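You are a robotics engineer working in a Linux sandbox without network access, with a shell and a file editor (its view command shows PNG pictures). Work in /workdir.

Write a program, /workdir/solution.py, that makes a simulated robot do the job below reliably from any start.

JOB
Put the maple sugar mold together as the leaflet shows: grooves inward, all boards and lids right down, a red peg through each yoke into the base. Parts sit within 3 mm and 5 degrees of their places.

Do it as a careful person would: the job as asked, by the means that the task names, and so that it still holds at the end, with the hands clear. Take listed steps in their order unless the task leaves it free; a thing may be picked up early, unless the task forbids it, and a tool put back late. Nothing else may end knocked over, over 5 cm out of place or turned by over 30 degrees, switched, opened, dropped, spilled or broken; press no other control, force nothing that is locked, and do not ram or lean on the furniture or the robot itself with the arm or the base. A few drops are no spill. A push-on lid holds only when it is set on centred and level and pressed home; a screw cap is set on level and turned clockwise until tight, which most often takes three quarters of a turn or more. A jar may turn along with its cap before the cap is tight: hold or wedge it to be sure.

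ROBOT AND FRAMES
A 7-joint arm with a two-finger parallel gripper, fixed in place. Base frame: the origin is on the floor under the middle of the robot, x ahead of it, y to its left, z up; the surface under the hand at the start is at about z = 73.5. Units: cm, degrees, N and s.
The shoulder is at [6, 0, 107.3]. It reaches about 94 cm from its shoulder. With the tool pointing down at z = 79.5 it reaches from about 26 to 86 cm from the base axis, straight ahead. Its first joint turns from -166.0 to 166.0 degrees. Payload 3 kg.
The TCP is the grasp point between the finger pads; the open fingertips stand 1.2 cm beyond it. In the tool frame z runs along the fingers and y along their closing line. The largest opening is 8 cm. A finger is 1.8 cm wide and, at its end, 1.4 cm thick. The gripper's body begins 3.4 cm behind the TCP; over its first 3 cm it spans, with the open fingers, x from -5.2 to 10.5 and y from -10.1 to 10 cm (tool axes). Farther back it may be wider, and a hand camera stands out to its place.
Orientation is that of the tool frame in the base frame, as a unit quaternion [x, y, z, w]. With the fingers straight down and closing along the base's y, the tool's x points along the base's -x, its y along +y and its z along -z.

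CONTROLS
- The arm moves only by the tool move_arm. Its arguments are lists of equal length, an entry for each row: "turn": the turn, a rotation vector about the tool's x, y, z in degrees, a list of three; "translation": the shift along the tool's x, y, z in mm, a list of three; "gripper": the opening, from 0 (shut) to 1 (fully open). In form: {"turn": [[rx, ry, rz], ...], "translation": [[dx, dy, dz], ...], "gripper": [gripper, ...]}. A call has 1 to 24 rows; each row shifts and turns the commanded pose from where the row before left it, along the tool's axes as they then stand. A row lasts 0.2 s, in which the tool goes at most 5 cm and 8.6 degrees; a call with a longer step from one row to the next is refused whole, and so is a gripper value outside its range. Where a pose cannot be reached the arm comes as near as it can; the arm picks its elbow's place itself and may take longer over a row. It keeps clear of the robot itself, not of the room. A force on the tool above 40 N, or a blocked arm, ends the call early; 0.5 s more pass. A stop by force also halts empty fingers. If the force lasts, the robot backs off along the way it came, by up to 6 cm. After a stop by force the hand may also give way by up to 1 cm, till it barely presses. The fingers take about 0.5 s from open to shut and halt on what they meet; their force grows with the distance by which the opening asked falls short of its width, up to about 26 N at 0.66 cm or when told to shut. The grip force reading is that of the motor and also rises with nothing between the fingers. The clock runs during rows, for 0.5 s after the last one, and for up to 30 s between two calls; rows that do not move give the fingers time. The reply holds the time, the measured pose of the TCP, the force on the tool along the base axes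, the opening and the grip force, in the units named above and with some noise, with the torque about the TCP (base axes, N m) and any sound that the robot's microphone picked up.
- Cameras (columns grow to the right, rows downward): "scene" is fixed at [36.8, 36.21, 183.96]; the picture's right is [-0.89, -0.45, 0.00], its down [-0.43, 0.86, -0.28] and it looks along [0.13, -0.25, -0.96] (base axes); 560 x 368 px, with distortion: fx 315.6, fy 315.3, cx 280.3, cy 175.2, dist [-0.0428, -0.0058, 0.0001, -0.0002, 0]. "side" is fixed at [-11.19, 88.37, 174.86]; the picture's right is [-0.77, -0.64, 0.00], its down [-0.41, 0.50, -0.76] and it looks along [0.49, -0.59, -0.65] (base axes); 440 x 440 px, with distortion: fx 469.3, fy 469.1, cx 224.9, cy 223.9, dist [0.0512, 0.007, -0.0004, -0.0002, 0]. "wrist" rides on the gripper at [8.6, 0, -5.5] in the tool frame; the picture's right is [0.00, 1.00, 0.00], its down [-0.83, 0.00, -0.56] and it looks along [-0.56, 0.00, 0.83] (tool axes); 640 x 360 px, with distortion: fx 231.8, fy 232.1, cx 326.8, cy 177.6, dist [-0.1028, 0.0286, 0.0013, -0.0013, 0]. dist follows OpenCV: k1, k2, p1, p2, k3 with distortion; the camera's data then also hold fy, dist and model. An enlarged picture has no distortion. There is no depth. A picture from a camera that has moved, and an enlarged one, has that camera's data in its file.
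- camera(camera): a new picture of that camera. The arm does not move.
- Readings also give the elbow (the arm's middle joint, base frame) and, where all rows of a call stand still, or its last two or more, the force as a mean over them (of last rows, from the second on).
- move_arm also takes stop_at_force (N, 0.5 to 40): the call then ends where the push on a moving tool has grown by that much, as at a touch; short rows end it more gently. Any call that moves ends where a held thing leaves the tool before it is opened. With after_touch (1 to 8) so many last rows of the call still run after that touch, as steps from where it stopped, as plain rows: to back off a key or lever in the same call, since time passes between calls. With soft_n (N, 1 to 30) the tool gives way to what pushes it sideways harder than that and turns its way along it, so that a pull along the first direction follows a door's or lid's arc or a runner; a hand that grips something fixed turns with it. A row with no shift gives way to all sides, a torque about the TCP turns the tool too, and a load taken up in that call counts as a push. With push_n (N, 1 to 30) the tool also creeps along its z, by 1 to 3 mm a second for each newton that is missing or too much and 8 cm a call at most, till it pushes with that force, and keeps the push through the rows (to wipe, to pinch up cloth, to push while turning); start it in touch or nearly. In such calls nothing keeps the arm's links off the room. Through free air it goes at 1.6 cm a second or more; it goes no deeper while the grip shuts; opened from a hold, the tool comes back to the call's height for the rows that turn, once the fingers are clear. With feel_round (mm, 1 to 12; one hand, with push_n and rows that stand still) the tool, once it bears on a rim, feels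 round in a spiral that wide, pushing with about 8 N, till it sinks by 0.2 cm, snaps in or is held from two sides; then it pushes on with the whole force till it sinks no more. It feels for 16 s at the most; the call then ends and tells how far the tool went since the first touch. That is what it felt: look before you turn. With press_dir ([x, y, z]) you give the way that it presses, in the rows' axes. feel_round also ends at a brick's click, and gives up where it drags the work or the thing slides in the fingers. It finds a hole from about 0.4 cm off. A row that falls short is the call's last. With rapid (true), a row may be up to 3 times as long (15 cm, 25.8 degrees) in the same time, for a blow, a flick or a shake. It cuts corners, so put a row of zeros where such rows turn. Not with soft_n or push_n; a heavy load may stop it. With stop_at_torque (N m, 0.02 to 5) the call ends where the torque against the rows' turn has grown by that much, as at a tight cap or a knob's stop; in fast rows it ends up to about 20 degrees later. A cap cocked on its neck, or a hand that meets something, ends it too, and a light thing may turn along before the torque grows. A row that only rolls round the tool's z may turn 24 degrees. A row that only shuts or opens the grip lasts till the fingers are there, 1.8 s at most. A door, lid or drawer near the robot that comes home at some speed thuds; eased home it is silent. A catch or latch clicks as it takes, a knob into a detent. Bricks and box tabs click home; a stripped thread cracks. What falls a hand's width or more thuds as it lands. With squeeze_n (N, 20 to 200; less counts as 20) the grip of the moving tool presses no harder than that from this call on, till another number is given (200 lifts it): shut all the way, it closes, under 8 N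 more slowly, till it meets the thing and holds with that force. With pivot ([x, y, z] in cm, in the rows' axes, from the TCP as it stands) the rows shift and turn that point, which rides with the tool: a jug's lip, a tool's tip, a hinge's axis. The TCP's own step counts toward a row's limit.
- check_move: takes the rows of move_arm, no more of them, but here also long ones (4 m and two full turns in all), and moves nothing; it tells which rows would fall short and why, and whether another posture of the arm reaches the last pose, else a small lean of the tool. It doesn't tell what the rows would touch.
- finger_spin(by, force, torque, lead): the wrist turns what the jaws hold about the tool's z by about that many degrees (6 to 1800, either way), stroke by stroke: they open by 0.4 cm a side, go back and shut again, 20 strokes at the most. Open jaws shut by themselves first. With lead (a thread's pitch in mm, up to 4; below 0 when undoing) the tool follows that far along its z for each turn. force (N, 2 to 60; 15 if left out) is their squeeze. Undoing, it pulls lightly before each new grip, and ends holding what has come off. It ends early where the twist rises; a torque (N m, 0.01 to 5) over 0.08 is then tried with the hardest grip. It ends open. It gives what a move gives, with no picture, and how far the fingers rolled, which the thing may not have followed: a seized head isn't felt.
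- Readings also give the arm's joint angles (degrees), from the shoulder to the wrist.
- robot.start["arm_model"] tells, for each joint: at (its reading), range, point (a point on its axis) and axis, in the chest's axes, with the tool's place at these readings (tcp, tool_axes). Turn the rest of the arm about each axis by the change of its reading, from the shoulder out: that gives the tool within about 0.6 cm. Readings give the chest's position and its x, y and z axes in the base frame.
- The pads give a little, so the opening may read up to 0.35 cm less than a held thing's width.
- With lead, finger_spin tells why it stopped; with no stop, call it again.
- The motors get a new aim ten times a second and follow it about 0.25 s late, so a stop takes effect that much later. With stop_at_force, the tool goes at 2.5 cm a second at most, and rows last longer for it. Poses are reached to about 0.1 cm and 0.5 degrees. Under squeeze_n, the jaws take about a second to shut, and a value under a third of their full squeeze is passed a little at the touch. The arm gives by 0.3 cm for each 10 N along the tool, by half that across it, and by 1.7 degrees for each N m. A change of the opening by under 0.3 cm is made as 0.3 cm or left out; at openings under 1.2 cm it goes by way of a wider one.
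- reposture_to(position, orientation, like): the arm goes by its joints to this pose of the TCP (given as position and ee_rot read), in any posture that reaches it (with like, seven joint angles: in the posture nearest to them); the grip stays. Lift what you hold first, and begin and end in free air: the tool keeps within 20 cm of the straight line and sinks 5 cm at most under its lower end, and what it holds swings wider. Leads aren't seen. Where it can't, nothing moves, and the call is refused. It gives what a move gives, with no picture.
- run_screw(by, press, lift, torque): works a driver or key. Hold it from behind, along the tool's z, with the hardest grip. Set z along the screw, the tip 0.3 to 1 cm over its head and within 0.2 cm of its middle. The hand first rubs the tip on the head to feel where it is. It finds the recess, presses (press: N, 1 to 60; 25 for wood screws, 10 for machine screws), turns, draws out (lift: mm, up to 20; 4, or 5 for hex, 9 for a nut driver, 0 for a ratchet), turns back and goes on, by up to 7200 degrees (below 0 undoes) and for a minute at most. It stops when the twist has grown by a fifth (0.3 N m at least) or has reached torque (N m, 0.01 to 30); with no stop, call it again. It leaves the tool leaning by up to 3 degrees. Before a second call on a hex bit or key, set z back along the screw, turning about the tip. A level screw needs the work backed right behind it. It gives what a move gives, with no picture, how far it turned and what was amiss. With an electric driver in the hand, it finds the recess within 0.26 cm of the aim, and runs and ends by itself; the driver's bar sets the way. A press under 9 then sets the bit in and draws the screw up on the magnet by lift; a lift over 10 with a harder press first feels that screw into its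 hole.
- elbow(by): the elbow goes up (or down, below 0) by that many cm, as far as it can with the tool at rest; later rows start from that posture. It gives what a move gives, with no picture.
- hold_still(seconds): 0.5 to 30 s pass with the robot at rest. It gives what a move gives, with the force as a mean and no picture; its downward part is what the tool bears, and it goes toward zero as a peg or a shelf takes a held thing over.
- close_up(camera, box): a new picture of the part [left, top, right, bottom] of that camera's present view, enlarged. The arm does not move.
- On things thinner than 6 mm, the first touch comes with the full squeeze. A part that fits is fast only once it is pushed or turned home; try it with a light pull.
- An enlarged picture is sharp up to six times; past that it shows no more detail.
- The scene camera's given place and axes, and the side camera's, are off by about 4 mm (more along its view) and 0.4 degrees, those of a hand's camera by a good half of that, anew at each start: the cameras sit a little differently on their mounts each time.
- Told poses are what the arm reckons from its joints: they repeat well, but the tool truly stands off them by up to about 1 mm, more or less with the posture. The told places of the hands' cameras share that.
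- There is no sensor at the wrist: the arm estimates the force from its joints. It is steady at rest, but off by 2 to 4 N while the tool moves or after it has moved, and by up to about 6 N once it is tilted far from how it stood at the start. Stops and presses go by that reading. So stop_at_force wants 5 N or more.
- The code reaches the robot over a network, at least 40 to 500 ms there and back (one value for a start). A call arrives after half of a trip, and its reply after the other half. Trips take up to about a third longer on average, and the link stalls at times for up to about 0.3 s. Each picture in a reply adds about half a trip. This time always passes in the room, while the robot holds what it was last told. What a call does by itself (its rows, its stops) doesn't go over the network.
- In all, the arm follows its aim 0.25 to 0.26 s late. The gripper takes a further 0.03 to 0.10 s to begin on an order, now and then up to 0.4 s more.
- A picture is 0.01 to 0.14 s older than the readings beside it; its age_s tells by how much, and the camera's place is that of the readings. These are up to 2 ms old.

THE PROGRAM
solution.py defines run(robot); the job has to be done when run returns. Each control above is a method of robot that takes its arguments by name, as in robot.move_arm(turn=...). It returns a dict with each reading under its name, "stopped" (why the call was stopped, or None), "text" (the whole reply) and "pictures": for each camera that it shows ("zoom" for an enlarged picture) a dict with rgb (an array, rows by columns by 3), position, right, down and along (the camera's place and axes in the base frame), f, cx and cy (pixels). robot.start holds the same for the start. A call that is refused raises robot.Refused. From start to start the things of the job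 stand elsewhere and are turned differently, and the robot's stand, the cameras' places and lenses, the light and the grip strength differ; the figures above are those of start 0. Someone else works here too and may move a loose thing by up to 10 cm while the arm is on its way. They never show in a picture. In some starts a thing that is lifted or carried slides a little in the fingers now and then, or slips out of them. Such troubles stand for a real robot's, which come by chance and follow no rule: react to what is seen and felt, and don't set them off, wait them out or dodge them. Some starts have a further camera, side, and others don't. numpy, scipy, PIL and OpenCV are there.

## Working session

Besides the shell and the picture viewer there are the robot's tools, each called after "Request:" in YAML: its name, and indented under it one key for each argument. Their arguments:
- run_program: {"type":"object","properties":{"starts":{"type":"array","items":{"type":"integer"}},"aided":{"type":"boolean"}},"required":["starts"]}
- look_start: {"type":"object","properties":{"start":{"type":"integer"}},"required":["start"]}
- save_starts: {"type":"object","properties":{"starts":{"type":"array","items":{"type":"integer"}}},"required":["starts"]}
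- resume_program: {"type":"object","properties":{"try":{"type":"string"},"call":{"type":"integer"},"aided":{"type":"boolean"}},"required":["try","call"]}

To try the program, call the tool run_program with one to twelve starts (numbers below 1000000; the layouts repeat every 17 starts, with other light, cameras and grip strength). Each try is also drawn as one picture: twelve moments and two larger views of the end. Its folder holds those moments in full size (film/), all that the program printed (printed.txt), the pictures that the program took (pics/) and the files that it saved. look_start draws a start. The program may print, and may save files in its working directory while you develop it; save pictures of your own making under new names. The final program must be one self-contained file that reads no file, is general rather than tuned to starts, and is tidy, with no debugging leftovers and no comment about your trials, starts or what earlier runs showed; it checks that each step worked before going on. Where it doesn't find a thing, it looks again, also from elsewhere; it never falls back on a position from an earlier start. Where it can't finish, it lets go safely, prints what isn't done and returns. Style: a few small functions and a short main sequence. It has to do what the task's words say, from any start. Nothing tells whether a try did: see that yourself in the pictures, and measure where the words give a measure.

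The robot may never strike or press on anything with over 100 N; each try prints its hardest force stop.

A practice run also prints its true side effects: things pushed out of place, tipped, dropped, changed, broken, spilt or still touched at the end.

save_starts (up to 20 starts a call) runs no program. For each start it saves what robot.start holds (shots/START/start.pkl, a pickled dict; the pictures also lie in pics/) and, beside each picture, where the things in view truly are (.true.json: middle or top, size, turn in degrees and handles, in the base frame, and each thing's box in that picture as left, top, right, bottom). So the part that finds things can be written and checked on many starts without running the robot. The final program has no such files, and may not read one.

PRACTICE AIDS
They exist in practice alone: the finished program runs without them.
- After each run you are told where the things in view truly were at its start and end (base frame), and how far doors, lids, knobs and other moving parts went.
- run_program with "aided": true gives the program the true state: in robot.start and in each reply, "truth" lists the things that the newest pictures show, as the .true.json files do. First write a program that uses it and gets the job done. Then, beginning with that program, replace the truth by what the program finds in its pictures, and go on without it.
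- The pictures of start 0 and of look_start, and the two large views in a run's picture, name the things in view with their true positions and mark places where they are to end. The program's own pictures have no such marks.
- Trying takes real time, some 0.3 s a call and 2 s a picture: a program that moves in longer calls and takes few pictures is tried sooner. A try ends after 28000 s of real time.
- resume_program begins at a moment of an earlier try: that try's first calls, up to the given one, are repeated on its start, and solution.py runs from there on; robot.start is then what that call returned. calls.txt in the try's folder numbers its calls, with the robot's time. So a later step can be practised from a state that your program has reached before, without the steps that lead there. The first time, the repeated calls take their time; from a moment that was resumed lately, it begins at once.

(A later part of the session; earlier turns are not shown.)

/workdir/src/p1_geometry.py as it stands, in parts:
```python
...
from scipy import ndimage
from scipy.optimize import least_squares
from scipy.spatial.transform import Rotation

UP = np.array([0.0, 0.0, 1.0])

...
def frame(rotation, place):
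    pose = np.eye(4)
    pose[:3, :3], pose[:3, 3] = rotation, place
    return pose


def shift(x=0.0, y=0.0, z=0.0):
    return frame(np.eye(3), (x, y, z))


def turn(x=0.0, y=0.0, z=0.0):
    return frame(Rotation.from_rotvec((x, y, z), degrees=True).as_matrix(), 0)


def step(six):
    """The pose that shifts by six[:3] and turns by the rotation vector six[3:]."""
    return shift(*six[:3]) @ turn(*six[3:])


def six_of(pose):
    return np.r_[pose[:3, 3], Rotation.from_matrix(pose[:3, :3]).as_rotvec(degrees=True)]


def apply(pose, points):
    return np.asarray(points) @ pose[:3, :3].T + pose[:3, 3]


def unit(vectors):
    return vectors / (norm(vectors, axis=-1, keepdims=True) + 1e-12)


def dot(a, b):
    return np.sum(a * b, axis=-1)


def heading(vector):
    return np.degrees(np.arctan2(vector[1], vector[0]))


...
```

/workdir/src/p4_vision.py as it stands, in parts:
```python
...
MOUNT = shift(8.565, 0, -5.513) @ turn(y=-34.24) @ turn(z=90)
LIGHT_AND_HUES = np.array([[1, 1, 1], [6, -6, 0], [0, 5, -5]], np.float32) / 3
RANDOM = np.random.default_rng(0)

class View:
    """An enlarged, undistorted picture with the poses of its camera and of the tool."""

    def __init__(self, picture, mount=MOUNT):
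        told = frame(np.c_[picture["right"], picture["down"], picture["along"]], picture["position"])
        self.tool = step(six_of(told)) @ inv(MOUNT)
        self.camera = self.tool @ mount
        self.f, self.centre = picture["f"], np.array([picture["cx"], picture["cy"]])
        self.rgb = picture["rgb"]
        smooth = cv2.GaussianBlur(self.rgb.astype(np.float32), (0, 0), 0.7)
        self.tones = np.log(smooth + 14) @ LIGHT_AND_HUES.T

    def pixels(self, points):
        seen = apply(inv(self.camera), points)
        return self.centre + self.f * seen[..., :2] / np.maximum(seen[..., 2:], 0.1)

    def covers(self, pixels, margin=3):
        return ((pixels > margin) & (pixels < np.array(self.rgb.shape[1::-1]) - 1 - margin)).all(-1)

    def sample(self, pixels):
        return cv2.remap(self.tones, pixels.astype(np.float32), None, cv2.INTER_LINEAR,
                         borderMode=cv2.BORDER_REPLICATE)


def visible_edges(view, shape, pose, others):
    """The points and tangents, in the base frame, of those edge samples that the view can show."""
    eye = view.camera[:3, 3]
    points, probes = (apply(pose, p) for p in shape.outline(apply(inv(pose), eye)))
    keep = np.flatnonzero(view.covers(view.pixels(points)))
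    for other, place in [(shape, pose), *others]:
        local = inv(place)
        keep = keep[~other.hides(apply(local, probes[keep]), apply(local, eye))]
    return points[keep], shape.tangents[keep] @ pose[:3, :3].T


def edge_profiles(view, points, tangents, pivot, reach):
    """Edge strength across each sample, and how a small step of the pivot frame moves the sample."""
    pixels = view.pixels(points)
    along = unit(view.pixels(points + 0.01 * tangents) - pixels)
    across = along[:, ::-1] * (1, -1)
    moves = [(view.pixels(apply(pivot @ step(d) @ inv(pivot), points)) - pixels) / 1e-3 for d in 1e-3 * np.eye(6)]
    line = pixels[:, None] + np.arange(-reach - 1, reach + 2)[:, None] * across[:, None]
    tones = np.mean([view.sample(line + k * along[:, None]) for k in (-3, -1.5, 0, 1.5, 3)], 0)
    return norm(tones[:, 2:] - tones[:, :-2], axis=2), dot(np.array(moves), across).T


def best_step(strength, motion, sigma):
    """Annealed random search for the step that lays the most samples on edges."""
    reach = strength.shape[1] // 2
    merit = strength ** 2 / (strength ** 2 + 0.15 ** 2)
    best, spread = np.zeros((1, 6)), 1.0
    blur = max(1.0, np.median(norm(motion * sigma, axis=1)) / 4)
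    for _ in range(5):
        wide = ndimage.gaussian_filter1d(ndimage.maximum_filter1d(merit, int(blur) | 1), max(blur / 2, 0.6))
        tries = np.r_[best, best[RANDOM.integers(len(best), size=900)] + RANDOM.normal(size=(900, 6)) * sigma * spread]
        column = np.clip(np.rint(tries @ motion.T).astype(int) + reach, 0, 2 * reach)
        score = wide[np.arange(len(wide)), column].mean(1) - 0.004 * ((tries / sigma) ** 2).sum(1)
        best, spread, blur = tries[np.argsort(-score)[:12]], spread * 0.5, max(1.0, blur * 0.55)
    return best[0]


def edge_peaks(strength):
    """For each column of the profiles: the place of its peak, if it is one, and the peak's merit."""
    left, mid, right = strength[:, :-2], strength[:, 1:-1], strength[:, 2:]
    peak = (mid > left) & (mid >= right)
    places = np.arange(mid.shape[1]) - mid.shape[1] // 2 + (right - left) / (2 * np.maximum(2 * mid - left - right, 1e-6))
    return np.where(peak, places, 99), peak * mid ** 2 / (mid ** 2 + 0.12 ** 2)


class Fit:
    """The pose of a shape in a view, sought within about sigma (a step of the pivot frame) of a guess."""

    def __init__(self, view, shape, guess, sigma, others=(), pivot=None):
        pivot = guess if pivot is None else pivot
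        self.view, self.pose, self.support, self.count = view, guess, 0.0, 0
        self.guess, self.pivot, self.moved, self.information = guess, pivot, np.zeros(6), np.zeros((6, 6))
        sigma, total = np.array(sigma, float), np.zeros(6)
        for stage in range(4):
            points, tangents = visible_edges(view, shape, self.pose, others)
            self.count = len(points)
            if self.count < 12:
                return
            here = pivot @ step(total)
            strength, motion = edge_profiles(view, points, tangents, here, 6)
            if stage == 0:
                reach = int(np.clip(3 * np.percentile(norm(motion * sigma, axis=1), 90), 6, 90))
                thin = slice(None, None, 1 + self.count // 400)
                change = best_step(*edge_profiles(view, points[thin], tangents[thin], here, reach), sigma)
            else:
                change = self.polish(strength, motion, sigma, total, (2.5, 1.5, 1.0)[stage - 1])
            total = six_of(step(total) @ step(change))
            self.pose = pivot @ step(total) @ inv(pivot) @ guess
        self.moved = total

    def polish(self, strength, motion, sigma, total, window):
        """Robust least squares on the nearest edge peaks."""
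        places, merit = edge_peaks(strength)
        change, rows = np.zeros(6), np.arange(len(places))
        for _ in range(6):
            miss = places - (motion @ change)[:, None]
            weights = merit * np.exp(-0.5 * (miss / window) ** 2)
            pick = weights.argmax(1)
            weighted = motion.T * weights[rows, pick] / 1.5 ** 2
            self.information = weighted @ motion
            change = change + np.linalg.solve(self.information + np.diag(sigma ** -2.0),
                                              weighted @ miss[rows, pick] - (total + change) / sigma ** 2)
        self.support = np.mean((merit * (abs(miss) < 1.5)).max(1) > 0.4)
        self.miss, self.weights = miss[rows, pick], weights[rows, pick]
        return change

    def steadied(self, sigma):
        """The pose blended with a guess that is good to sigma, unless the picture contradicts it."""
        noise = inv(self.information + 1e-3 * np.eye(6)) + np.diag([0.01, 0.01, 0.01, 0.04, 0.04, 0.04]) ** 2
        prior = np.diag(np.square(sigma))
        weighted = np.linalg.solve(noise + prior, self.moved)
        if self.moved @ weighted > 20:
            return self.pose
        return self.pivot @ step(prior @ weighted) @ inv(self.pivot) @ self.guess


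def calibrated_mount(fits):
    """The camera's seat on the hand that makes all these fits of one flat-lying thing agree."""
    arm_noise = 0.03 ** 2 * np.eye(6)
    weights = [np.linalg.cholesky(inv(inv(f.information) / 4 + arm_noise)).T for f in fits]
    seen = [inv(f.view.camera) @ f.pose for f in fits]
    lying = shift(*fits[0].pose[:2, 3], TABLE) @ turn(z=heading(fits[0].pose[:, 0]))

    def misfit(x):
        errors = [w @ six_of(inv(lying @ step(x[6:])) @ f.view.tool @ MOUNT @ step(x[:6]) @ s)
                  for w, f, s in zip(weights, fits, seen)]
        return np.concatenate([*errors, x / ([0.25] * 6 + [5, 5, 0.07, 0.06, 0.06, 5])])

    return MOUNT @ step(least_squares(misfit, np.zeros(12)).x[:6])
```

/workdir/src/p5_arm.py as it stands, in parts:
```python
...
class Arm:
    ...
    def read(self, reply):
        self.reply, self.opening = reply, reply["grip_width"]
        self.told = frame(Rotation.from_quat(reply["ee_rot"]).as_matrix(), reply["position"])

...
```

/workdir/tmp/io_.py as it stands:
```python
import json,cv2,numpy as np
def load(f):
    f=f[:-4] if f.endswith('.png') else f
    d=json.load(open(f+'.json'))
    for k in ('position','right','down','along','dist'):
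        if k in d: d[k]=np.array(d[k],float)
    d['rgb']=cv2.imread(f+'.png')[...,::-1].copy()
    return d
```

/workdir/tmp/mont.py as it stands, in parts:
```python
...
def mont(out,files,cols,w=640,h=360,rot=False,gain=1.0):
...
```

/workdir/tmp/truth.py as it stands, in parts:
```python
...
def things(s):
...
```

View /workdir/tmp/a.png

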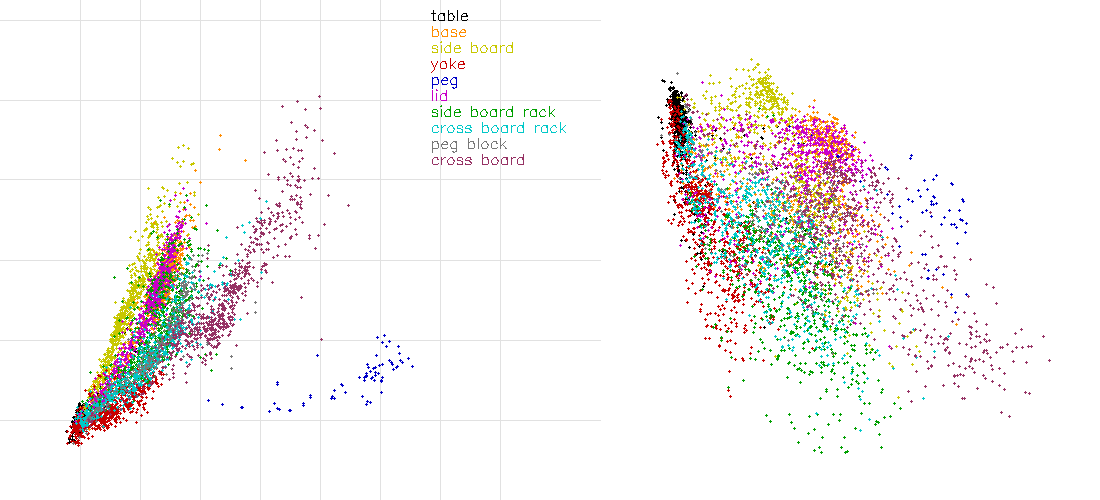

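```bash
cd /workdir && cp -r src tmp/src_v1 && cat > src/p2_shapes.py <<'E'
# ---------------------------------------------------------------- shapes

YELLOW, ORANGE, RUST, BROWN, DARK, RED, PAPER = range(7)


def box(x, y, z):
    """A box from three ranges; a single number stands for a centred width."""
    return np.array([(-r / 2, r / 2) if np.isscalar(r) else sorted(r) for r in (x, y, z)], float).T


def gaps(middles, width, length):
    """The ranges that are left of a centred length when slots of this width are cut at the middles."""
    ends = [-length / 2, *[m + side * width / 2 for m in middles for side in (-1, 1)], length / 2]
    return list(zip(ends[::2], ends[1::2]))


def box_edges(boxes, bevel, spacing):
    """Samples on the edges of a union of boxes: point, tangent, two face normals, radius."""
    cuts = [np.unique(boxes[:, :, axis].round(4)) for axis in range(3)]
    cells = np.stack(np.meshgrid(*[(c[1:] + c[:-1]) / 2 for c in cuts], indexing="ij"), -1)[..., None, :]
    solid = np.pad(((cells > boxes[:, 0]) & (cells < boxes[:, 1])).all(-1).any(-1), 1)
    for a, b, c in ((0, 1, 2), (1, 2, 0), (2, 0, 1)):
        grid, (tangent, u, v) = solid.transpose(a, b, c), np.eye(3)[[a, b, c]]
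        for i, j, k in np.ndindex(len(cuts[a]) - 1, len(cuts[b]), len(cuts[c])):
            four = grid[i + 1, j:j + 2, k:k + 2]
            if four.sum() % 2:
                convex = four.sum() == 1
                su, sv = (1 - 2 * np.argwhere(four == convex)[0]) * (1 if convex else -1)
                low, high = cuts[a][i:i + 2]
                count = int((high - low) / spacing + 0.6)
                for t in low + (high - low) * (np.arange(count) + 0.5) / max(count, 1):
                    yield t * tangent + cuts[b][j] * u + cuts[c][k] * v, tangent, su * u, sv * v, bevel * convex


class Shape:
    """A solid of boxes and upright rods (x, y, z0, z1, radius), with samples along its edges."""

    def __init__(self, boxes, rods, edges):
        self.boxes, self.rods, self.edges = np.reshape(boxes, (-1, 2, 3)), np.reshape(rods, (-1, 5)), edges
        self.points, self.tangents, self.face_a, self.face_b, self.radii, self.colours = map(np.array, zip(*edges))
        self.middle = (self.points.min(0) + self.points.max(0)) / 2

    def __add__(self, other):
        return Shape(np.r_[self.boxes, other.boxes], np.r_[self.rods, other.rods], self.edges + other.edges)

    def placed(self, pose):
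        """This shape after a shift and quarter turns about the vertical."""
        rods = [(*apply(pose, (x, y, z0)), z1 + pose[2, 3], radius) for x, y, z0, z1, radius in self.rods]
        edges = [(apply(pose, e[0]), *(pose[:3, :3] @ v for v in e[1:4]), *e[4:]) for e in self.edges]
        return Shape(np.sort(apply(pose, self.boxes), axis=1), rods, edges)

    def outline(self, eye):
        """The edge samples as they show from eye, and beside each a point just outside the solid."""
        sight = unit(eye - self.points)
        graze, middle = unit(np.cross(self.tangents, sight)), self.face_a + self.face_b
        graze *= np.where(dot(graze, middle) < 0, -1, 1)[:, None]
        crease = dot(sight, self.face_a) * dot(sight, self.face_b) > 0
        outward = np.where(crease[:, None], unit(middle), graze)
        points = self.points + self.radii[:, None] * (outward - middle)
        return points, points + (0.05 + 0.3 * self.radii * norm(middle, axis=1))[:, None] * outward

    def holds(self, points, margin):
        """Which points lie in the solid or within margin of it."""
        spread = points[:, None]
        inside = ((spread > self.boxes[:, 0] - margin) & (spread < self.boxes[:, 1] + margin)).all(2).any(1)
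        for x, y, z0, z1, radius in self.rods:
            inside |= (norm(points[:, :2] - (x, y), axis=1) < radius + margin) \
                & (abs(points[:, 2] - (z0 + z1) / 2) < (z1 - z0) / 2 + 0.2 + margin)
        return inside

    def hides(self, points, eye):
        """Which points cannot be seen from eye through this solid."""
        ray = eye - points + 1e-9
        ends = (self.boxes[None] - points[:, None, None]) / ray[:, None, None]
        enter, leave = ends.min(2).max(2), ends.max(2).min(2)
        hidden = ((np.maximum(enter, 0) < leave) & (leave < 1)).any(1)
        for x, y, z0, z1, radius in self.rods:
            span = np.clip(np.sort(((z0, z1) - points[:, 2:]) / ray[:, 2:]), 0, 1)
            offset = points[:, :2] - (x, y)
            nearest = np.clip(-dot(offset, ray[:, :2]) / dot(ray[:, :2], ray[:, :2]), *span.T)
            hidden |= (span[:, 0] < span[:, 1]) & (norm(offset + nearest[:, None] * ray[:, :2], axis=1) < radius)
        return hidden

    def blocks(self):
        """The corners of each box, and of a box around each rod."""
        boxes = [*self.boxes, *[box((x - r, x + r), (y - r, y + r), (z0, z1)) for x, y, z0, z1, r in self.rods]]
        return np.array([list(itertools.product(*b.T)) for b in boxes])


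def block(colour, *boxes, bevel=0.0, spacing=0.35):
    return Shape(boxes, [], [(*edge, colour) for edge in box_edges(np.array(boxes), bevel, spacing)])


def rod(colour, z0, z1, radius):
    edges = [(z * UP, side * UP, 0 * UP, 0 * UP, radius, colour) for z in np.arange(z0 + 0.1, z1, 0.2) for side in (1, -1)]
    return Shape([], [(0, 0, z0, z1, radius)], edges)


def ring(colour, x, z, radius):
    """The rim of a hole or of a rod's end."""
    spokes = [turn(z=angle)[:3, 0] for angle in range(0, 360, 18)]
    return Shape([], [], [((x, 0, z) + radius * out, np.cross(UP, out), UP, out, 0, colour) for out in spokes])


def collides(solids, others, margin):
    """Whether any of the solids comes within margin of one of the others; each is a shape and a pose."""
    for shape, pose in solids:
        points = apply(pose, shape.points)
        low, high = points.min(0) - margin - 1, points.max(0) + margin + 1
        for other, place in others:
            theirs = apply(place, other.points)
            if (theirs.max(0) > low).all() and (theirs.min(0) < high).all() and (
                    other.holds(apply(inv(place), points), margin).any()
                    or shape.holds(apply(inv(pose), theirs), margin).any()):
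                return True
    return False


def lowest(solids):
    return min(apply(pose, shape.blocks())[..., 2].min() for shape, pose in solids)


E
cat > src/p3_parts.py <<'E'
# ---------------------------------------------------------------- the parts

TABLE = 73.5
GROOVES = (-10.4, -5.2, 0.0, 5.2, 10.4)
RACK_SLOTS = (-8.4, -4.2, 0.0, 4.2, 8.4)
STILL, ACROSS, DOWN = np.eye(4), turn(z=90), turn(y=180)
HALF_TURN = [STILL, turn(z=180)]


class Kind:
    """A sort of thing.

    count: how many there are; seats: the kinds and poses of the parts that it holds;
    stance: how it stands; same: turns that leave it as it is;
    width, grip_z: where the fingers take it; entry: how deep it goes into its seat; foot: a corner of its foot.
    """

    def __init__(self, name, shape, count=1, seats=(), stance=STILL, same=HALF_TURN,
                 width=0.0, grip_z=0.0, entry=0.0, foot=(0, 0)):
        self.name, self.shape, self.count, self.seats, self.stance, self.same = name, shape, count, seats, stance, same
        self.width, self.grip_z, self.entry, self.foot = width, grip_z, entry, foot

    @functools.cache
    def filled(self, seats):
        """Its shape with parts in these seats."""
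        return sum((self.seats[s][0].shape.placed(self.seats[s][1]) for s in seats), self.shape)


SIDE = Kind("side board", block(
    YELLOW, box(28, (-0.65, 0.25), (0, 4.8)), box(23, (-0.65, 0.25), (0, 5.6)),
    *[box(x, (-0.65, 0.25), (0, 5.6)) for x in gaps((0,), 26.62, 28)],
    *[box(x, 1.3, (0, 5.6)) for x in gaps(GROOVES, 0.94, 23)]),
    count=2, same=[STILL], width=1.3, grip_z=4.7, entry=0.8, foot=(14, 0))
CROSS = Kind("cross board", block(RUST, box(5.6, 0.8, (0, 4.8)), bevel=0.14, spacing=0.15),
             count=5, width=0.8, grip_z=3.7, entry=4.8, foot=(2.8, 0))
YOKE = Kind("yoke", block(DARK, box(10, 1.6, (1.8, 3.2)), *[box(x, 1.6, (0, 3.2)) for x in gaps((0,), 7.9, 10)],
                          spacing=0.2) + ring(DARK, 0, 3.2, 0.47),
            count=2, width=1.6, grip_z=3.4, entry=2.6, foot=(3.9, 0))
PEG = Kind("peg", rod(YELLOW, 0.3, 6.4, 0.4) + rod(RED, 6.4, 8.3, 0.9) + ring(RED, 0, 8.6, 0.7),
           count=2, same=[turn(z=a) for a in range(0, 360, 30)], width=1.8, grip_z=7.9, entry=6.5)
LID = Kind("lid", block(ORANGE, box(6.2, 5, (0.8, 1.5)), box(4.76, 4.16, (0, 0.8)), bevel=0.12, spacing=0.2)
           + rod(DARK, 1.5, 3.4, 0.9) + ring(DARK, 0, 3.6, 0.7),
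           count=4, width=1.8, grip_z=3.0, entry=0.8, foot=(2.4, 2.1))
PARTS = (SIDE, CROSS, YOKE, PEG, LID)

BASE = Kind("base", block(
    ORANGE, box(31.2, 11.6, (0, 1.6)), *[box(31.2, y, (0, 2.4)) for y in gaps((-3.15, 3.15), 1.45, 11.6)],
    *[box(x, 11.6, (0, 2.4)) for x in gaps((0,), 28.17, 31.2)], spacing=0.5)
    + ring(ORANGE, -12.4, 2.4, 0.46) + ring(ORANGE, 12.4, 2.4, 0.46),
    seats=[(SIDE, side @ shift(0, -3.15, 1.6)) for side in HALF_TURN]
    + [(CROSS, shift(x, 0, 2.4) @ ACROSS) for x in GROOVES]
    + [(YOKE, shift(x, 0, 4.6) @ ACROSS) for x in (-12.4, 12.4)]
    + [(PEG, shift(x, 0, 1.3)) for x in (-12.4, 12.4)]
    + [(LID, shift(x, 0, 6.4) @ ACROSS) for x in (-7.8, -2.6, 2.6, 7.8)])
SIDE_RACK = Kind("side board rack", block(
    BROWN, box(13, 9.6, (0, 0.6)), *[box(13, y, (0, 1.95)) for y in gaps((-2.7, 2.7), 1.45, 9.6)]),
    seats=[(SIDE, side @ shift(0, -2.7, 0.6)) for side in HALF_TURN])
CROSS_RACK = Kind("cross board rack", block(
    BROWN, box(7.4, 21, (0, 0.6)), *[box(7.4, y, (0, 1.8)) for y in gaps(RACK_SLOTS, 0.96, 21)],
    *[box(x, 21, (0, 1.8)) for x in gaps((0,), 5.8, 7.4)]),
    seats=[(CROSS, shift(0, y, 0.6)) for y in RACK_SLOTS])
PEG_BLOCK = Kind("peg block", block(BROWN, box(9.4, 4.3, (0, 4.7)), spacing=0.25),
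                 seats=[(PEG, shift(x, 0, 0.6)) for x in (-2.45, 2.45)])
LEAFLET = Kind("leaflet", block(PAPER, box((-0.2, 0), 42, (0, 30)), spacing=0.7), stance=turn(y=40))
FIXTURES = (SIDE_RACK, CROSS_RACK, PEG_BLOCK, LEAFLET)

BODY = block(DARK, box(6.4, 20.2, (-10.5, -3.5)), box((-5.2, 0), 5, (-10.5, -4)), box((6, 10.5), 6, (-10.5, -4.3)),
             box(10, 10, (-28, -9)), spacing=1)
FINGER = block(DARK, box(1.9, (0.06, 1.5), (-1.0, 1.15)), box(2.2, (0.6, 2.2), (-2.2, -0.7)), box(2.4, (1, 2.9), (-3.6, -2)))


def hand_at(tool, opening):
    return [(BODY, tool)] + [(FINGER, tool @ side @ shift(y=opening / 2)) for side in HALF_TURN]


class Thing:
    """Something on the table, with the parts that sit in its seats."""

    def __init__(self, kind, pose, seats=()):
        self.kind, self.pose = kind, pose
        self.parts = {seat: Thing(kind.seats[seat][0], pose @ kind.seats[seat][1]) for seat in seats}

    @property
    def whole(self):
        return self.kind.filled(tuple(sorted(self.parts)))

    @property
    def middle(self):
        return apply(self.pose, self.kind.shape.middle)

    def members(self):
        return [self, *self.parts.values()]

    def move_to(self, pose):
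        motion = pose @ inv(self.pose)
        for member in self.members():
            member.pose = motion @ member.pose


E
python3 - <<'E'
p='/workdir/src/p4_vision.py'; s=open(p).read()
a=s.index('class View:'); b=s.index('    def pixels(')
s=s[:a]+'''class View:
    """An enlarged, undistorted picture from the wrist, with the poses of the tool and of the camera."""

    def __init__(self, picture, mount):
        told = frame(np.c_[picture["right"], picture["down"], picture["along"]], picture["position"])
        self.tool = step(six_of(told)) @ inv(MOUNT)
        self.camera, self.hand = self.tool @ mount, []
        self.f, self.centre = picture["f"], np.array([picture["cx"], picture["cy"]])
        self.rgb = picture["rgb"].astype(np.float32)
        self.tones = np.log(cv2.GaussianBlur(self.rgb, (0, 0), 0.7) + 14) @ LIGHT_AND_HUES.T

'''+s[b:]
s=s.replace("for other, place in [(shape, pose), *others]:","for other, place in [(shape, pose), *view.hand, *others]:")
a=s.index('def edge_profiles'); b=s.index('def best_step')
s=s[:a]+'''def edge_profiles(view, points, tangents, pivot, reach):
    """Edge strength across each sample, and how a small step of the pivot frame moves the sample."""
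    pixels = view.pixels(points)
    along = unit(view.pixels(points + 0.01 * tangents) - pixels)
    across = along[:, ::-1] * (1, -1)
    moves = [(view.pixels(apply(pivot @ step(d) @ inv(pivot), points)) - pixels) / 1e-3 for d in 1e-3 * np.eye(6)]
    line = pixels[:, None] + np.arange(-reach - 1, reach + 2)[:, None] * across[:, None]
    tones = np.mean([view.sample(line + k * along[:, None]) for k in (-3, -1.5, 0, 1.5, 3)], 0)
    return norm(tones[:, 2:] - tones[:, :-2], axis=2), dot(np.array(moves), across).T


'''+s[b:]
a=s.index('class Fit:'); b=s.index('    def steadied')
s=s[:a]+'''class Fit:
    """The pose of a shape in some views, sought within about sigma (a step of the pivot frame) of a guess.

    support is the share of its edges that the pictures bear out, in the direction where that is least.
    """

    def __init__(self, views, shape, guess, sigma, others=(), pivot=None):
        self.views, self.guess, self.pivot = views, guess, guess if pivot is None else pivot
        self.pose, self.moved, self.information = guess, np.zeros(6), np.zeros((6, 6))
        self.support = self.share = 0.0
        sigma = np.array(sigma, float)
        for window in (None, 2.5, 1.5, 1.0):
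            seen = [(view, *visible_edges(view, shape, self.pose, others)) for view in views]
            self.count = sum(len(points) for _, points, _ in seen)
            if self.count < 12:
                return
            strength, motion = self.profiles(seen, 6)
            if window:
                change = self.polish(strength, motion, sigma, window)
            else:
                reach = int(np.clip(3 * np.percentile(norm(motion * sigma, axis=1), 90), 6, 90))
                change = best_step(*self.profiles(seen, reach, 1 + self.count // 500), sigma)
            self.moved = six_of(step(self.moved) @ step(change))
            self.pose = self.pivot @ step(self.moved) @ inv(self.pivot) @ guess

    def profiles(self, seen, reach, thin=1):
        each = [edge_profiles(view, points[::thin], tangents[::thin], self.pivot @ step(self.moved), reach)
                for view, points, tangents in seen if len(points)]
        return map(np.concatenate, zip(*each))

    def polish(self, strength, motion, sigma, window):
        """Robust least squares on the nearest edge peaks."""
        places, merit = edge_peaks(strength)
        change, rows = np.zeros(6), np.arange(len(places))
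        for _ in range(6):
            miss = places - (motion @ change)[:, None]
            weights = merit * np.exp(-0.5 * (miss / window) ** 2)
            pick = weights.argmax(1)
            weighted = motion.T * weights[rows, pick] / 1.5 ** 2
            self.information = weighted @ motion
            change = change + np.linalg.solve(self.information + np.diag(sigma ** -2.0),
                                              weighted @ miss[rows, pick] - (self.moved + change) / sigma ** 2)
        matched, ways = (merit * (abs(miss) < 1.5)).max(1) > 0.4, unit(motion[:, :3])
        self.share, spare = matched.mean(), 6 * np.eye(3)
        self.support = eigvalsh(ways[matched].T @ ways[matched] + self.share * spare, ways.T @ ways + spare)[0]
        return change

'''+s[b:]
s=s.replace("seen = [inv(f.view.camera) @ f.pose for f in fits]","seen = [inv(f.views[0].camera) @ f.pose for f in fits]").replace("f.view.tool @ MOUNT","f.views[0].tool @ MOUNT")
open(p,'w').write(s)
p='/workdir/src/p1_geometry.py'; s=open(p).read()
s=s.replace("from scipy.optimize","from scipy.linalg import eigvalsh\nfrom scipy.optimize")
open(p,'w').write(s)
E
git mv 2>/dev/null; mv src/p5_arm.py src/p6_arm.py
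cat > src/p5_search.py <<'E'
# ---------------------------------------------------------------- searching pictures for a shape

# Against the table top: the ranges of hue (from red toward yellow), of saturation and of lightness.
COLOUR_RANGES = {
    YELLOW: ((53, 72), (0.14, 0.9), (-1.5, 2)), ORANGE: ((42, 56), (0.2, 0.8), (-1.2, 2)),
    RUST: ((18, 42), (0.42, 1.4), (-2.2, 2)), BROWN: ((22, 52), (0.14, 0.58), (-2.4, -0.2)),
    DARK: ((-20, 42), (0.05, 0.36), (-3, -0.25)), RED: ((-8, 17), (0.45, 2), (-2, 2)),
    PAPER: ((5, 60), (0.035, 0.2), (-0.5, 2))}
ON_TABLE = np.array([1, 1, 0.1, 0.05, 0.05, 5.0])
TUMBLED = np.array([1, 1, 1, 8, 8, 8.0])


def light_and_tint(view):
    red, green, blue = np.log(cv2.GaussianBlur(view.rgb, (0, 0), 1.0) + 6).transpose(2, 0, 1)
    return (red + green + blue) / 3, red - green + 1j * (green - blue)


def table_grid(spacing):
    """Points on the table's level all over the arm's field of work."""
    points = np.mgrid[0:105:spacing, -95:95:spacing, TABLE:TABLE + 0.5].reshape(3, -1).T
    return points[abs(norm(points[:, :2], axis=1) - 68) < 40]


def lookup(image, pixels):
    """The image's values at the nearest pixels; those beyond its border get the border's."""
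    columns, rows = np.moveaxis(np.clip(pixels + 0.5, 0, np.array(image.shape[1::-1]) - 1).astype(np.int32), -1, 0)
    return image[rows, columns]


def table_tint(views):
    """The commonest tint straight ahead of the robot."""
    points = table_grid(0.7)
    points = points[(abs(norm(points[:, :2], axis=1) - 63) < 17) & (abs(heading(points.T) + 8) < 30)]
    tints = np.concatenate([lookup(light_and_tint(v)[1], v.pixels(points)[v.covers(v.pixels(points))]) for v in views])
    tries = RANDOM.choice(tints, 300)
    commonest = tries[(abs(tries[:, None] - tints) < 0.02).sum(1).argmax()]
    return tints[abs(tints - commonest) < 0.04].mean()


def silhouette(view, shape, pose):
    mask = np.zeros(view.rgb.shape[:2], np.uint8)
    for corners in apply(pose, shape.blocks()):
        if apply(inv(view.camera), corners)[:, 2].min() > 1:
            cv2.fillConvexPoly(mask, cv2.convexHull(np.rint(view.pixels(corners)).astype(np.int32)), 1)
    return cv2.dilate(mask, np.ones((3, 3))) > 0


def evidence(view, tint, known):
    """For each pixel, what speaks for each colour and for edges of each direction, leaving out known things."""
    light, tints = light_and_tint(view)
    hue, saturation = np.angle(tints - tint, deg=True), abs(tints - tint)
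    light -= np.percentile(light[saturation <= np.percentile(saturation, 15)], 70)
    colours = np.ones((*light.shape, len(COLOUR_RANGES)), np.float32)
    for colour, ranges in COLOUR_RANGES.items():
        for value, (low, high), soft in zip((hue, saturation, light), ranges, (2, 0.015, 0.06)):
            colours[..., colour] *= expit((value - low) / soft) * expit((high - value) / soft)
    dy, dx = np.gradient(view.tones, axis=(0, 1))
    edges = np.dstack([dot(dx, dx), 2 * dot(dx, dy), dot(dy, dy)])
    maps = np.dstack([colours - 0.5, edges / (edges[..., :1] + edges[..., 2:] + 0.06 ** 2)])
    for shape, pose in known:
        maps[silhouette(view, shape, pose), np.bincount(shape.colours).argmax()] = 0
        traced = np.zeros(light.shape, np.uint8)
        for pixel in view.pixels(visible_edges(view, shape, pose, [])[0]):
            cv2.circle(traced, np.rint(pixel).astype(int).tolist(), 2, 1, -1)
        maps[traced > 0, -3:] = 0
    for shape, pose in view.hand:
        maps[silhouette(view, shape, pose)] = 0
    maps = ndimage.gaussian_filter(maps, (1.5, 1.5, 0))
    maps[[0, -1]] = maps[:, [0, -1]] = 0
    return maps


class Search:
    """Finds a shape by its colours and edges in several views."""

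    def __init__(self, views, tint, shape, known):
        self.views, self.shape, self.known = views, shape, known
        self.maps = [evidence(view, tint, known) for view in views]
        outward = shape.face_a + shape.face_b
        on_rod = ~outward.any(1)
        spokes = unit(RANDOM.normal(size=outward.shape) * (1, 1, 0)) * (shape.radii[:, None] + 0.7)
        outside = shape.points + np.where(on_rod[:, None], spokes, 0.6 * outward)
        free = RANDOM.permutation(np.flatnonzero(~shape.holds(outside, 0.3)))
        pick = free[np.argsort(np.arange(len(free)) % 7, kind="stable")][:96]
        self.colours = shape.colours[pick]
        self.probes = np.float32([(shape.points - 0.22 * outward)[pick], outside[pick], shape.points[pick],
                                  (shape.points + 0.2 * shape.tangents)[pick]])

    def score(self, poses, count=96):
        """High where the shape's colours fill its outline and end there, at edges."""
        total, probes, colours = 0, self.probes[:, :count], self.colours[:count]
        for view, maps in zip(self.views, self.maps):
            local = np.float32(inv(view.camera) @ poses)
            seen = local[:, :3, :3] @ probes.reshape(-1, 3).T + local[:, :3, 3:]
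            x, y = (view.f * seen[:, i] / np.maximum(seen[:, 2], 0.1) + view.centre[i] for i in (0, 1))
            cells = (np.clip(y + 0.5, 0, maps.shape[0] - 1).astype(np.int32) * maps.shape[1]
                     + np.clip(x + 0.5, 0, maps.shape[1] - 1).astype(np.int32)) * maps.shape[2]
            (inside, outside, edge, _), x, y = (np.split(a, 4, axis=1) for a in (cells, x, y))
            nx, ny, flat = y[3] - y[2], x[2] - x[3], maps.ravel()
            edge = edge + len(COLOUR_RANGES)
            across = (flat[edge] * nx * nx + flat[edge + 1] * nx * ny + flat[edge + 2] * ny * ny) / (nx * nx + ny * ny + 1e-6)
            total = total + (flat[inside + colours] - 0.6 * flat[outside + colours] + across).mean(1)
        return total

    def seeds(self, stances):
        """Poses in these stances, turned every way, wherever the shape's colours show."""
        places = table_grid(0.8) + UP * min(3, self.shape.middle[2])
        shown = sum(lookup(maps[..., np.unique(self.colours)].max(2), view.pixels(places))
                    for view, maps in zip(self.views, self.maps))
        places = places[np.argsort(-shown)[:np.clip((shown > 0.25).sum(), 200, 4000)]]
        count = 30000
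        poses = turns(RANDOM.uniform(0, 360, (count, 1)) * UP) @ np.array(stances)[RANDOM.integers(len(stances), size=count)]
        poses[:, :2, 3] += (RANDOM.choice(places, count) - poses[:, :3, :3] @ self.shape.middle)[:, :2]
        poses[:, 2, 3] += TABLE
        return poses

    def candidates(self, stances, sigma):
        """The best poses after a random climb from the best seeds, the best first."""
        poses = self.seeds(stances)
        poses = poses[np.argsort(-np.concatenate([self.score(part, 24) for part in np.split(poses, 10)]))[:1500]]
        corners = np.c_[self.shape.blocks().reshape(-1, 3), np.ones(8 * len(self.shape.blocks()))]
        for keep, size in ((200, 1.0), (120, 0.8), (80, 0.6), (60, 0.45), (50, 0.3), (40, 0.2), (40, 0.15)):
            poses = poses[np.argsort(-self.score(poses))[:keep]]
            noise = RANDOM.normal(size=(keep, 30, 6)) * sigma * size * (np.arange(30) > 0)[:, None]
            tries = turns(noise[..., 3:]) @ poses[:, None]
            tries[..., :3, 3] += (poses[:, None] - tries)[..., :3, :] @ np.r_[self.shape.middle, 1] + noise[..., :3]
            tries[..., 2, 3] += np.maximum(0, TABLE - 0.15 - (tries[..., 2, :] @ corners.T).min(-1))
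            poses = tries[np.arange(keep), self.score(tries.reshape(-1, 4, 4)).reshape(keep, 30).argmax(1)]
        chosen = []
        for pose in poses[np.argsort(-self.score(poses))]:
            if all(norm((pose - other)[:3] @ corners.T, axis=0).mean() > 1.5 for other in chosen):
                chosen.append(pose)
        return chosen[:6]

    def judge(self, pose, sigma):
        """The pose fitted to the edges, and how well edges and colours bear it out."""
        fit = Fit(self.views, self.shape, pose, sigma * 0.35, self.known, shift(*apply(pose, self.shape.middle)))
        inside = apply(fit.pose, self.probes[0])
        shown = np.concatenate([lookup(maps, view.pixels(inside))[np.arange(len(inside)), self.colours]
                                for view, maps in zip(self.views, self.maps)])
        colour = 0.5 + 0.5 * shown.sum() / (abs(shown).sum() + 3)
        overlap = max([shape.holds(apply(inv(place), inside), -0.1).mean() for shape, place in self.known], default=0)
        return fit, colour, overlap


E
python3 - <<'E'
p='/workdir/src/p1_geometry.py'; s=open(p).read()
s=s.replace("from scipy.spatial.transform import Rotation\n","from scipy.spatial.transform import Rotation\nfrom scipy.special import expit\n")
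s=s.replace('''def step(six):''','''def turns(vectors):
    """The poses that turn by each of these rotation vectors."""
    poses = np.tile(np.eye(4), (*vectors.shape[:-1], 1, 1))
    poses[..., :3, :3] = Rotation.from_rotvec(vectors.reshape(-1, 3), degrees=True).as_matrix().reshape(*vectors.shape, 3)
    return poses


def step(six):''')
open(p,'w').write(s)
E
cat > tmp/dev.py <<'E'
import glob,sys,pickle,time,json
exec(''.join(open(f).read() for f in sorted(glob.glob('/workdir/src/p[1-5]*.py'))))
from io_ import load; from mont import mont
np.set_printoptions(precision=2,suppress=True,linewidth=170)
def at(x,y,z,yaw): return shift(x,y,z)@turn(z=yaw)
def draw(view,items,others=(),k=1,gain=1.2):
    im=cv2.resize(np.clip(view.rgb[...,::-1]*float(gain),0,255).astype(np.uint8),None,fx=k,fy=k,interpolation=cv2.INTER_CUBIC)
    for i,(s,p) in enumerate(items):
        P,_=visible_edges(view,s,p,[x for j,x in enumerate(items) if j!=i]+list(others))
        for u in view.pixels(P): cv2.circle(im,tuple(int(x) for x in ((u+.5)*k-.5)*16),6+4*k,(0,255,0) if i%2==0 else (255,255,0),-1,cv2.LINE_AA,4)
    return im
def mk(v,mount=None,opening=8):
    rgb,tool,cam,f,c=v[:5]; t=tool@MOUNT
    w=View(dict(rgb=rgb,f=f,cx=c[0],cy=c[1],right=t[:3,0],down=t[:3,1],along=t[:3,2],position=t[:3,3]),inv(tool)@cam if mount is None else mount)
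    w.hand=hand_at(tool,opening); return w
def run_mount(d): return MOUNT@step(np.array(open(d+'/log.txt').read().split('mount [')[1].split(']')[0].split(),float))
NAMES={'sugar mold base':BASE,'grooved side board':SIDE,'cross board':CROSS,'dark yoke':YOKE,'red peg':PEG,'press lid':LID}
E
cat > tmp/s1.py <<'E'
from dev import *
ims=[]
for d in sorted(glob.glob('/workdir/runs/01[12]*'))[:int(sys.argv[1])]:
    raw,truth=pickle.load(open(d+'/surveys.pkl','rb'))[0]
    views=[mk(v,run_mount(d)) for v in raw]; tint=table_tint(views); known=[]; print(d[-10:],np.round(tint,2))
    for kind in (BASE,*FIXTURES,YOKE,YOKE,YOKE,LID,LID,LID,LID,LID):
        t0=time.time(); th=Thing(kind,STILL,range(len(kind.seats)) if kind is not BASE else ())
        S=Search(views,tint,th.whole,known); C=S.candidates([kind.stance],ON_TABLE); J=[S.judge(c,ON_TABLE) for c in C]
        J.sort(key=lambda j:-j[0].support*j[1]*(j[2]<.1)); f,c,o=J[0]
        err=min([norm(np.array(t['centre'][:2])-f.pose[:2,3]) for t in truth if NAMES[t['name']] in (kind,)],default=-1)
        print('  ',kind.name[:11],len(C),'sup %.2f %.2f col %.2f ov %.2f err %.2f t %.1f'%(f.support,f.share,c,o,err,time.time()-t0),'| far:',[(round(j[0].support,2),round(float(j[1]),2)) for j in J if norm(j[0].pose[:2,3]-f.pose[:2,3])>2][:1])
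        if f.support>.4 or kind is LEAFLET: th.move_to(f.pose); known+=[(m.kind.shape,m.pose) for m in th.members()]
    ims+=[draw(v,known) for v in views[1:3]]
mont('a.png',ims,2)
E
cd tmp; python3 s1.py 3 2>&1 | sed 's/np.float64//g'
```

```text
011_start0 (0.02+0.08j)
   base 2 sup 0.97 0.98 col 0.96 ov 0.00 err 0.03 t 2.8 | far: []
   side board  2 sup 0.77 0.88 col 0.93 ov 0.00 err -1.00 t 2.9 | far: []
   cross board 2 sup 0.89 0.94 col 0.91 ov 0.00 err -1.00 t 2.8 | far: []
   peg block 2 sup 0.89 0.91 col 0.81 ov 0.00 err -1.00 t 2.6 | far: []
   leaflet 6 sup 0.44 0.84 col 0.95 ov 0.00 err -1.00 t 3.3 | far: [((0.26), 0.8)]
   yoke 4 sup 0.80 0.90 col 0.95 ov 0.00 err 0.08 t 2.5 | far: [((0.75), 0.96)]
   yoke 2 sup 0.75 0.86 col 0.96 ov 0.00 err 0.08 t 2.4 | far: []
   yoke 5 sup 0.38 0.43 col 0.85 ov 0.00 err 27.20 t 2.6 | far: [((0.26), 0.89)]
   lid 4 sup 0.89 0.93 col 0.90 ov 0.00 err 0.16 t 3.2 | far: [((0.79), 0.88)]
   lid 4 sup 0.79 0.89 col 0.86 ov 0.00 err 0.16 t 2.9 | far: [((0.82), 0.67)]
   lid 2 sup 0.85 0.92 col 0.73 ov 0.00 err 0.12 t 2.5 | far: []
   lid 2 sup 0.82 0.91 col 0.69 ov 0.00 err 0.27 t 2.7 | far: []
   lid 2 sup 0.00 0.00 col 0.28 ov 0.00 err 15.05 t 2.4 | far: []
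011_start2 (0.06+0.12j)
   base 2 sup 0.94 0.96 col 0.97 ov 0.00 err 0.23 t 2.3 | far: []
   side board  1 sup 0.70 0.82 col 0.84 ov 0.00 err -1.00 t 2.6 | far: []
   cross board 2 sup 0.92 0.95 col 0.94 ov 0.00 err -1.00 t 2.8 | far: []
   peg block 2 sup 0.89 0.93 col 0.86 ov 0.00 err -1.00 t 2.7 | far: []
   leaflet 6 sup 0.39 0.67 col 0.81 ov 0.00 err -1.00 t 2.8 | far: [((0.29), 0.74)]
   yoke 6 sup 0.91 0.95 col 0.93 ov 0.00 err 0.07 t 3.0 | far: [((0.86), 0.77)]
   yoke 6 sup 0.87 0.92 col 0.76 ov 0.00 err 0.13 t 3.2 | far: [((0.19), 0.9)]
   yoke 6 sup 0.19 0.35 col 0.90 ov 0.00 err 38.95 t 3.1 | far: [((0.18), 0.93)]
   lid 6 sup 0.88 0.94 col 0.87 ov 0.00 err 0.13 t 3.5 | far: [((0.85), 0.85)]
   lid 6 sup 0.85 0.87 col 0.87 ov 0.00 err 0.18 t 3.2 | far: [((0.85), 0.88)]
   lid 4 sup 0.87 0.92 col 0.85 ov 0.00 err 0.26 t 2.7 | far: [((0.83), 0.87)]
   lid 2 sup 0.85 0.90 col 0.85 ov 0.00 err 0.20 t 2.5 | far: []
   lid 6 sup 0.20 0.40 col 0.24 ov 0.00 err 14.72 t 2.8 | far: [(0.0, 0.33)]
012_start1 (-0.02-0.01j)
   base 2 sup 0.94 0.98 col 0.97 ov 0.00 err 0.17 t 2.5 | far: []
   side board  2 sup 0.77 0.86 col 0.88 ov 0.00 err -1.00 t 2.7 | far: []
   cross board 2 sup 0.88 0.91 col 0.91 ov 0.00 err -1.00 t 3.0 | far: []
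   peg block 2 sup 0.80 0.89 col 0.74 ov 0.00 err -1.00 t 2.5 | far: []
   leaflet 6 sup 0.44 0.83 col 0.92 ov 0.00 err -1.00 t 2.9 | far: [((0.31), 0.75)]
   yoke 4 sup 0.80 0.89 col 0.97 ov 0.00 err 0.09 t 2.9 | far: [((0.8), 0.95)]
   yoke 6 sup 0.79 0.83 col 0.96 ov 0.00 err 0.10 t 3.1 | far: [((0.34), 0.73)]
   yoke 6 sup 0.31 0.45 col 0.66 ov 0.00 err 36.41 t 3.1 | far: [((0.25), 0.79)]
   lid 6 sup 0.88 0.95 col 0.95 ov 0.00 err 0.19 t 3.1 | far: [((0.86), 0.92)]
   lid 5 sup 0.90 0.94 col 0.87 ov 0.00 err 0.23 t 3.0 | far: [((0.86), 0.9)]
   lid 4 sup 0.86 0.94 col 0.89 ov 0.00 err 0.12 t 2.9 | far: [((0.83), 0.81)]
   lid 2 sup 0.74 0.91 col 0.84 ov 0.00 err 0.23 t 2.5 | far: []
   lid 6 sup 0.16 0.30 col 0.25 ov 0.00 err 12.18 t 2.7 | far: [(0.0, 0.32)]
```

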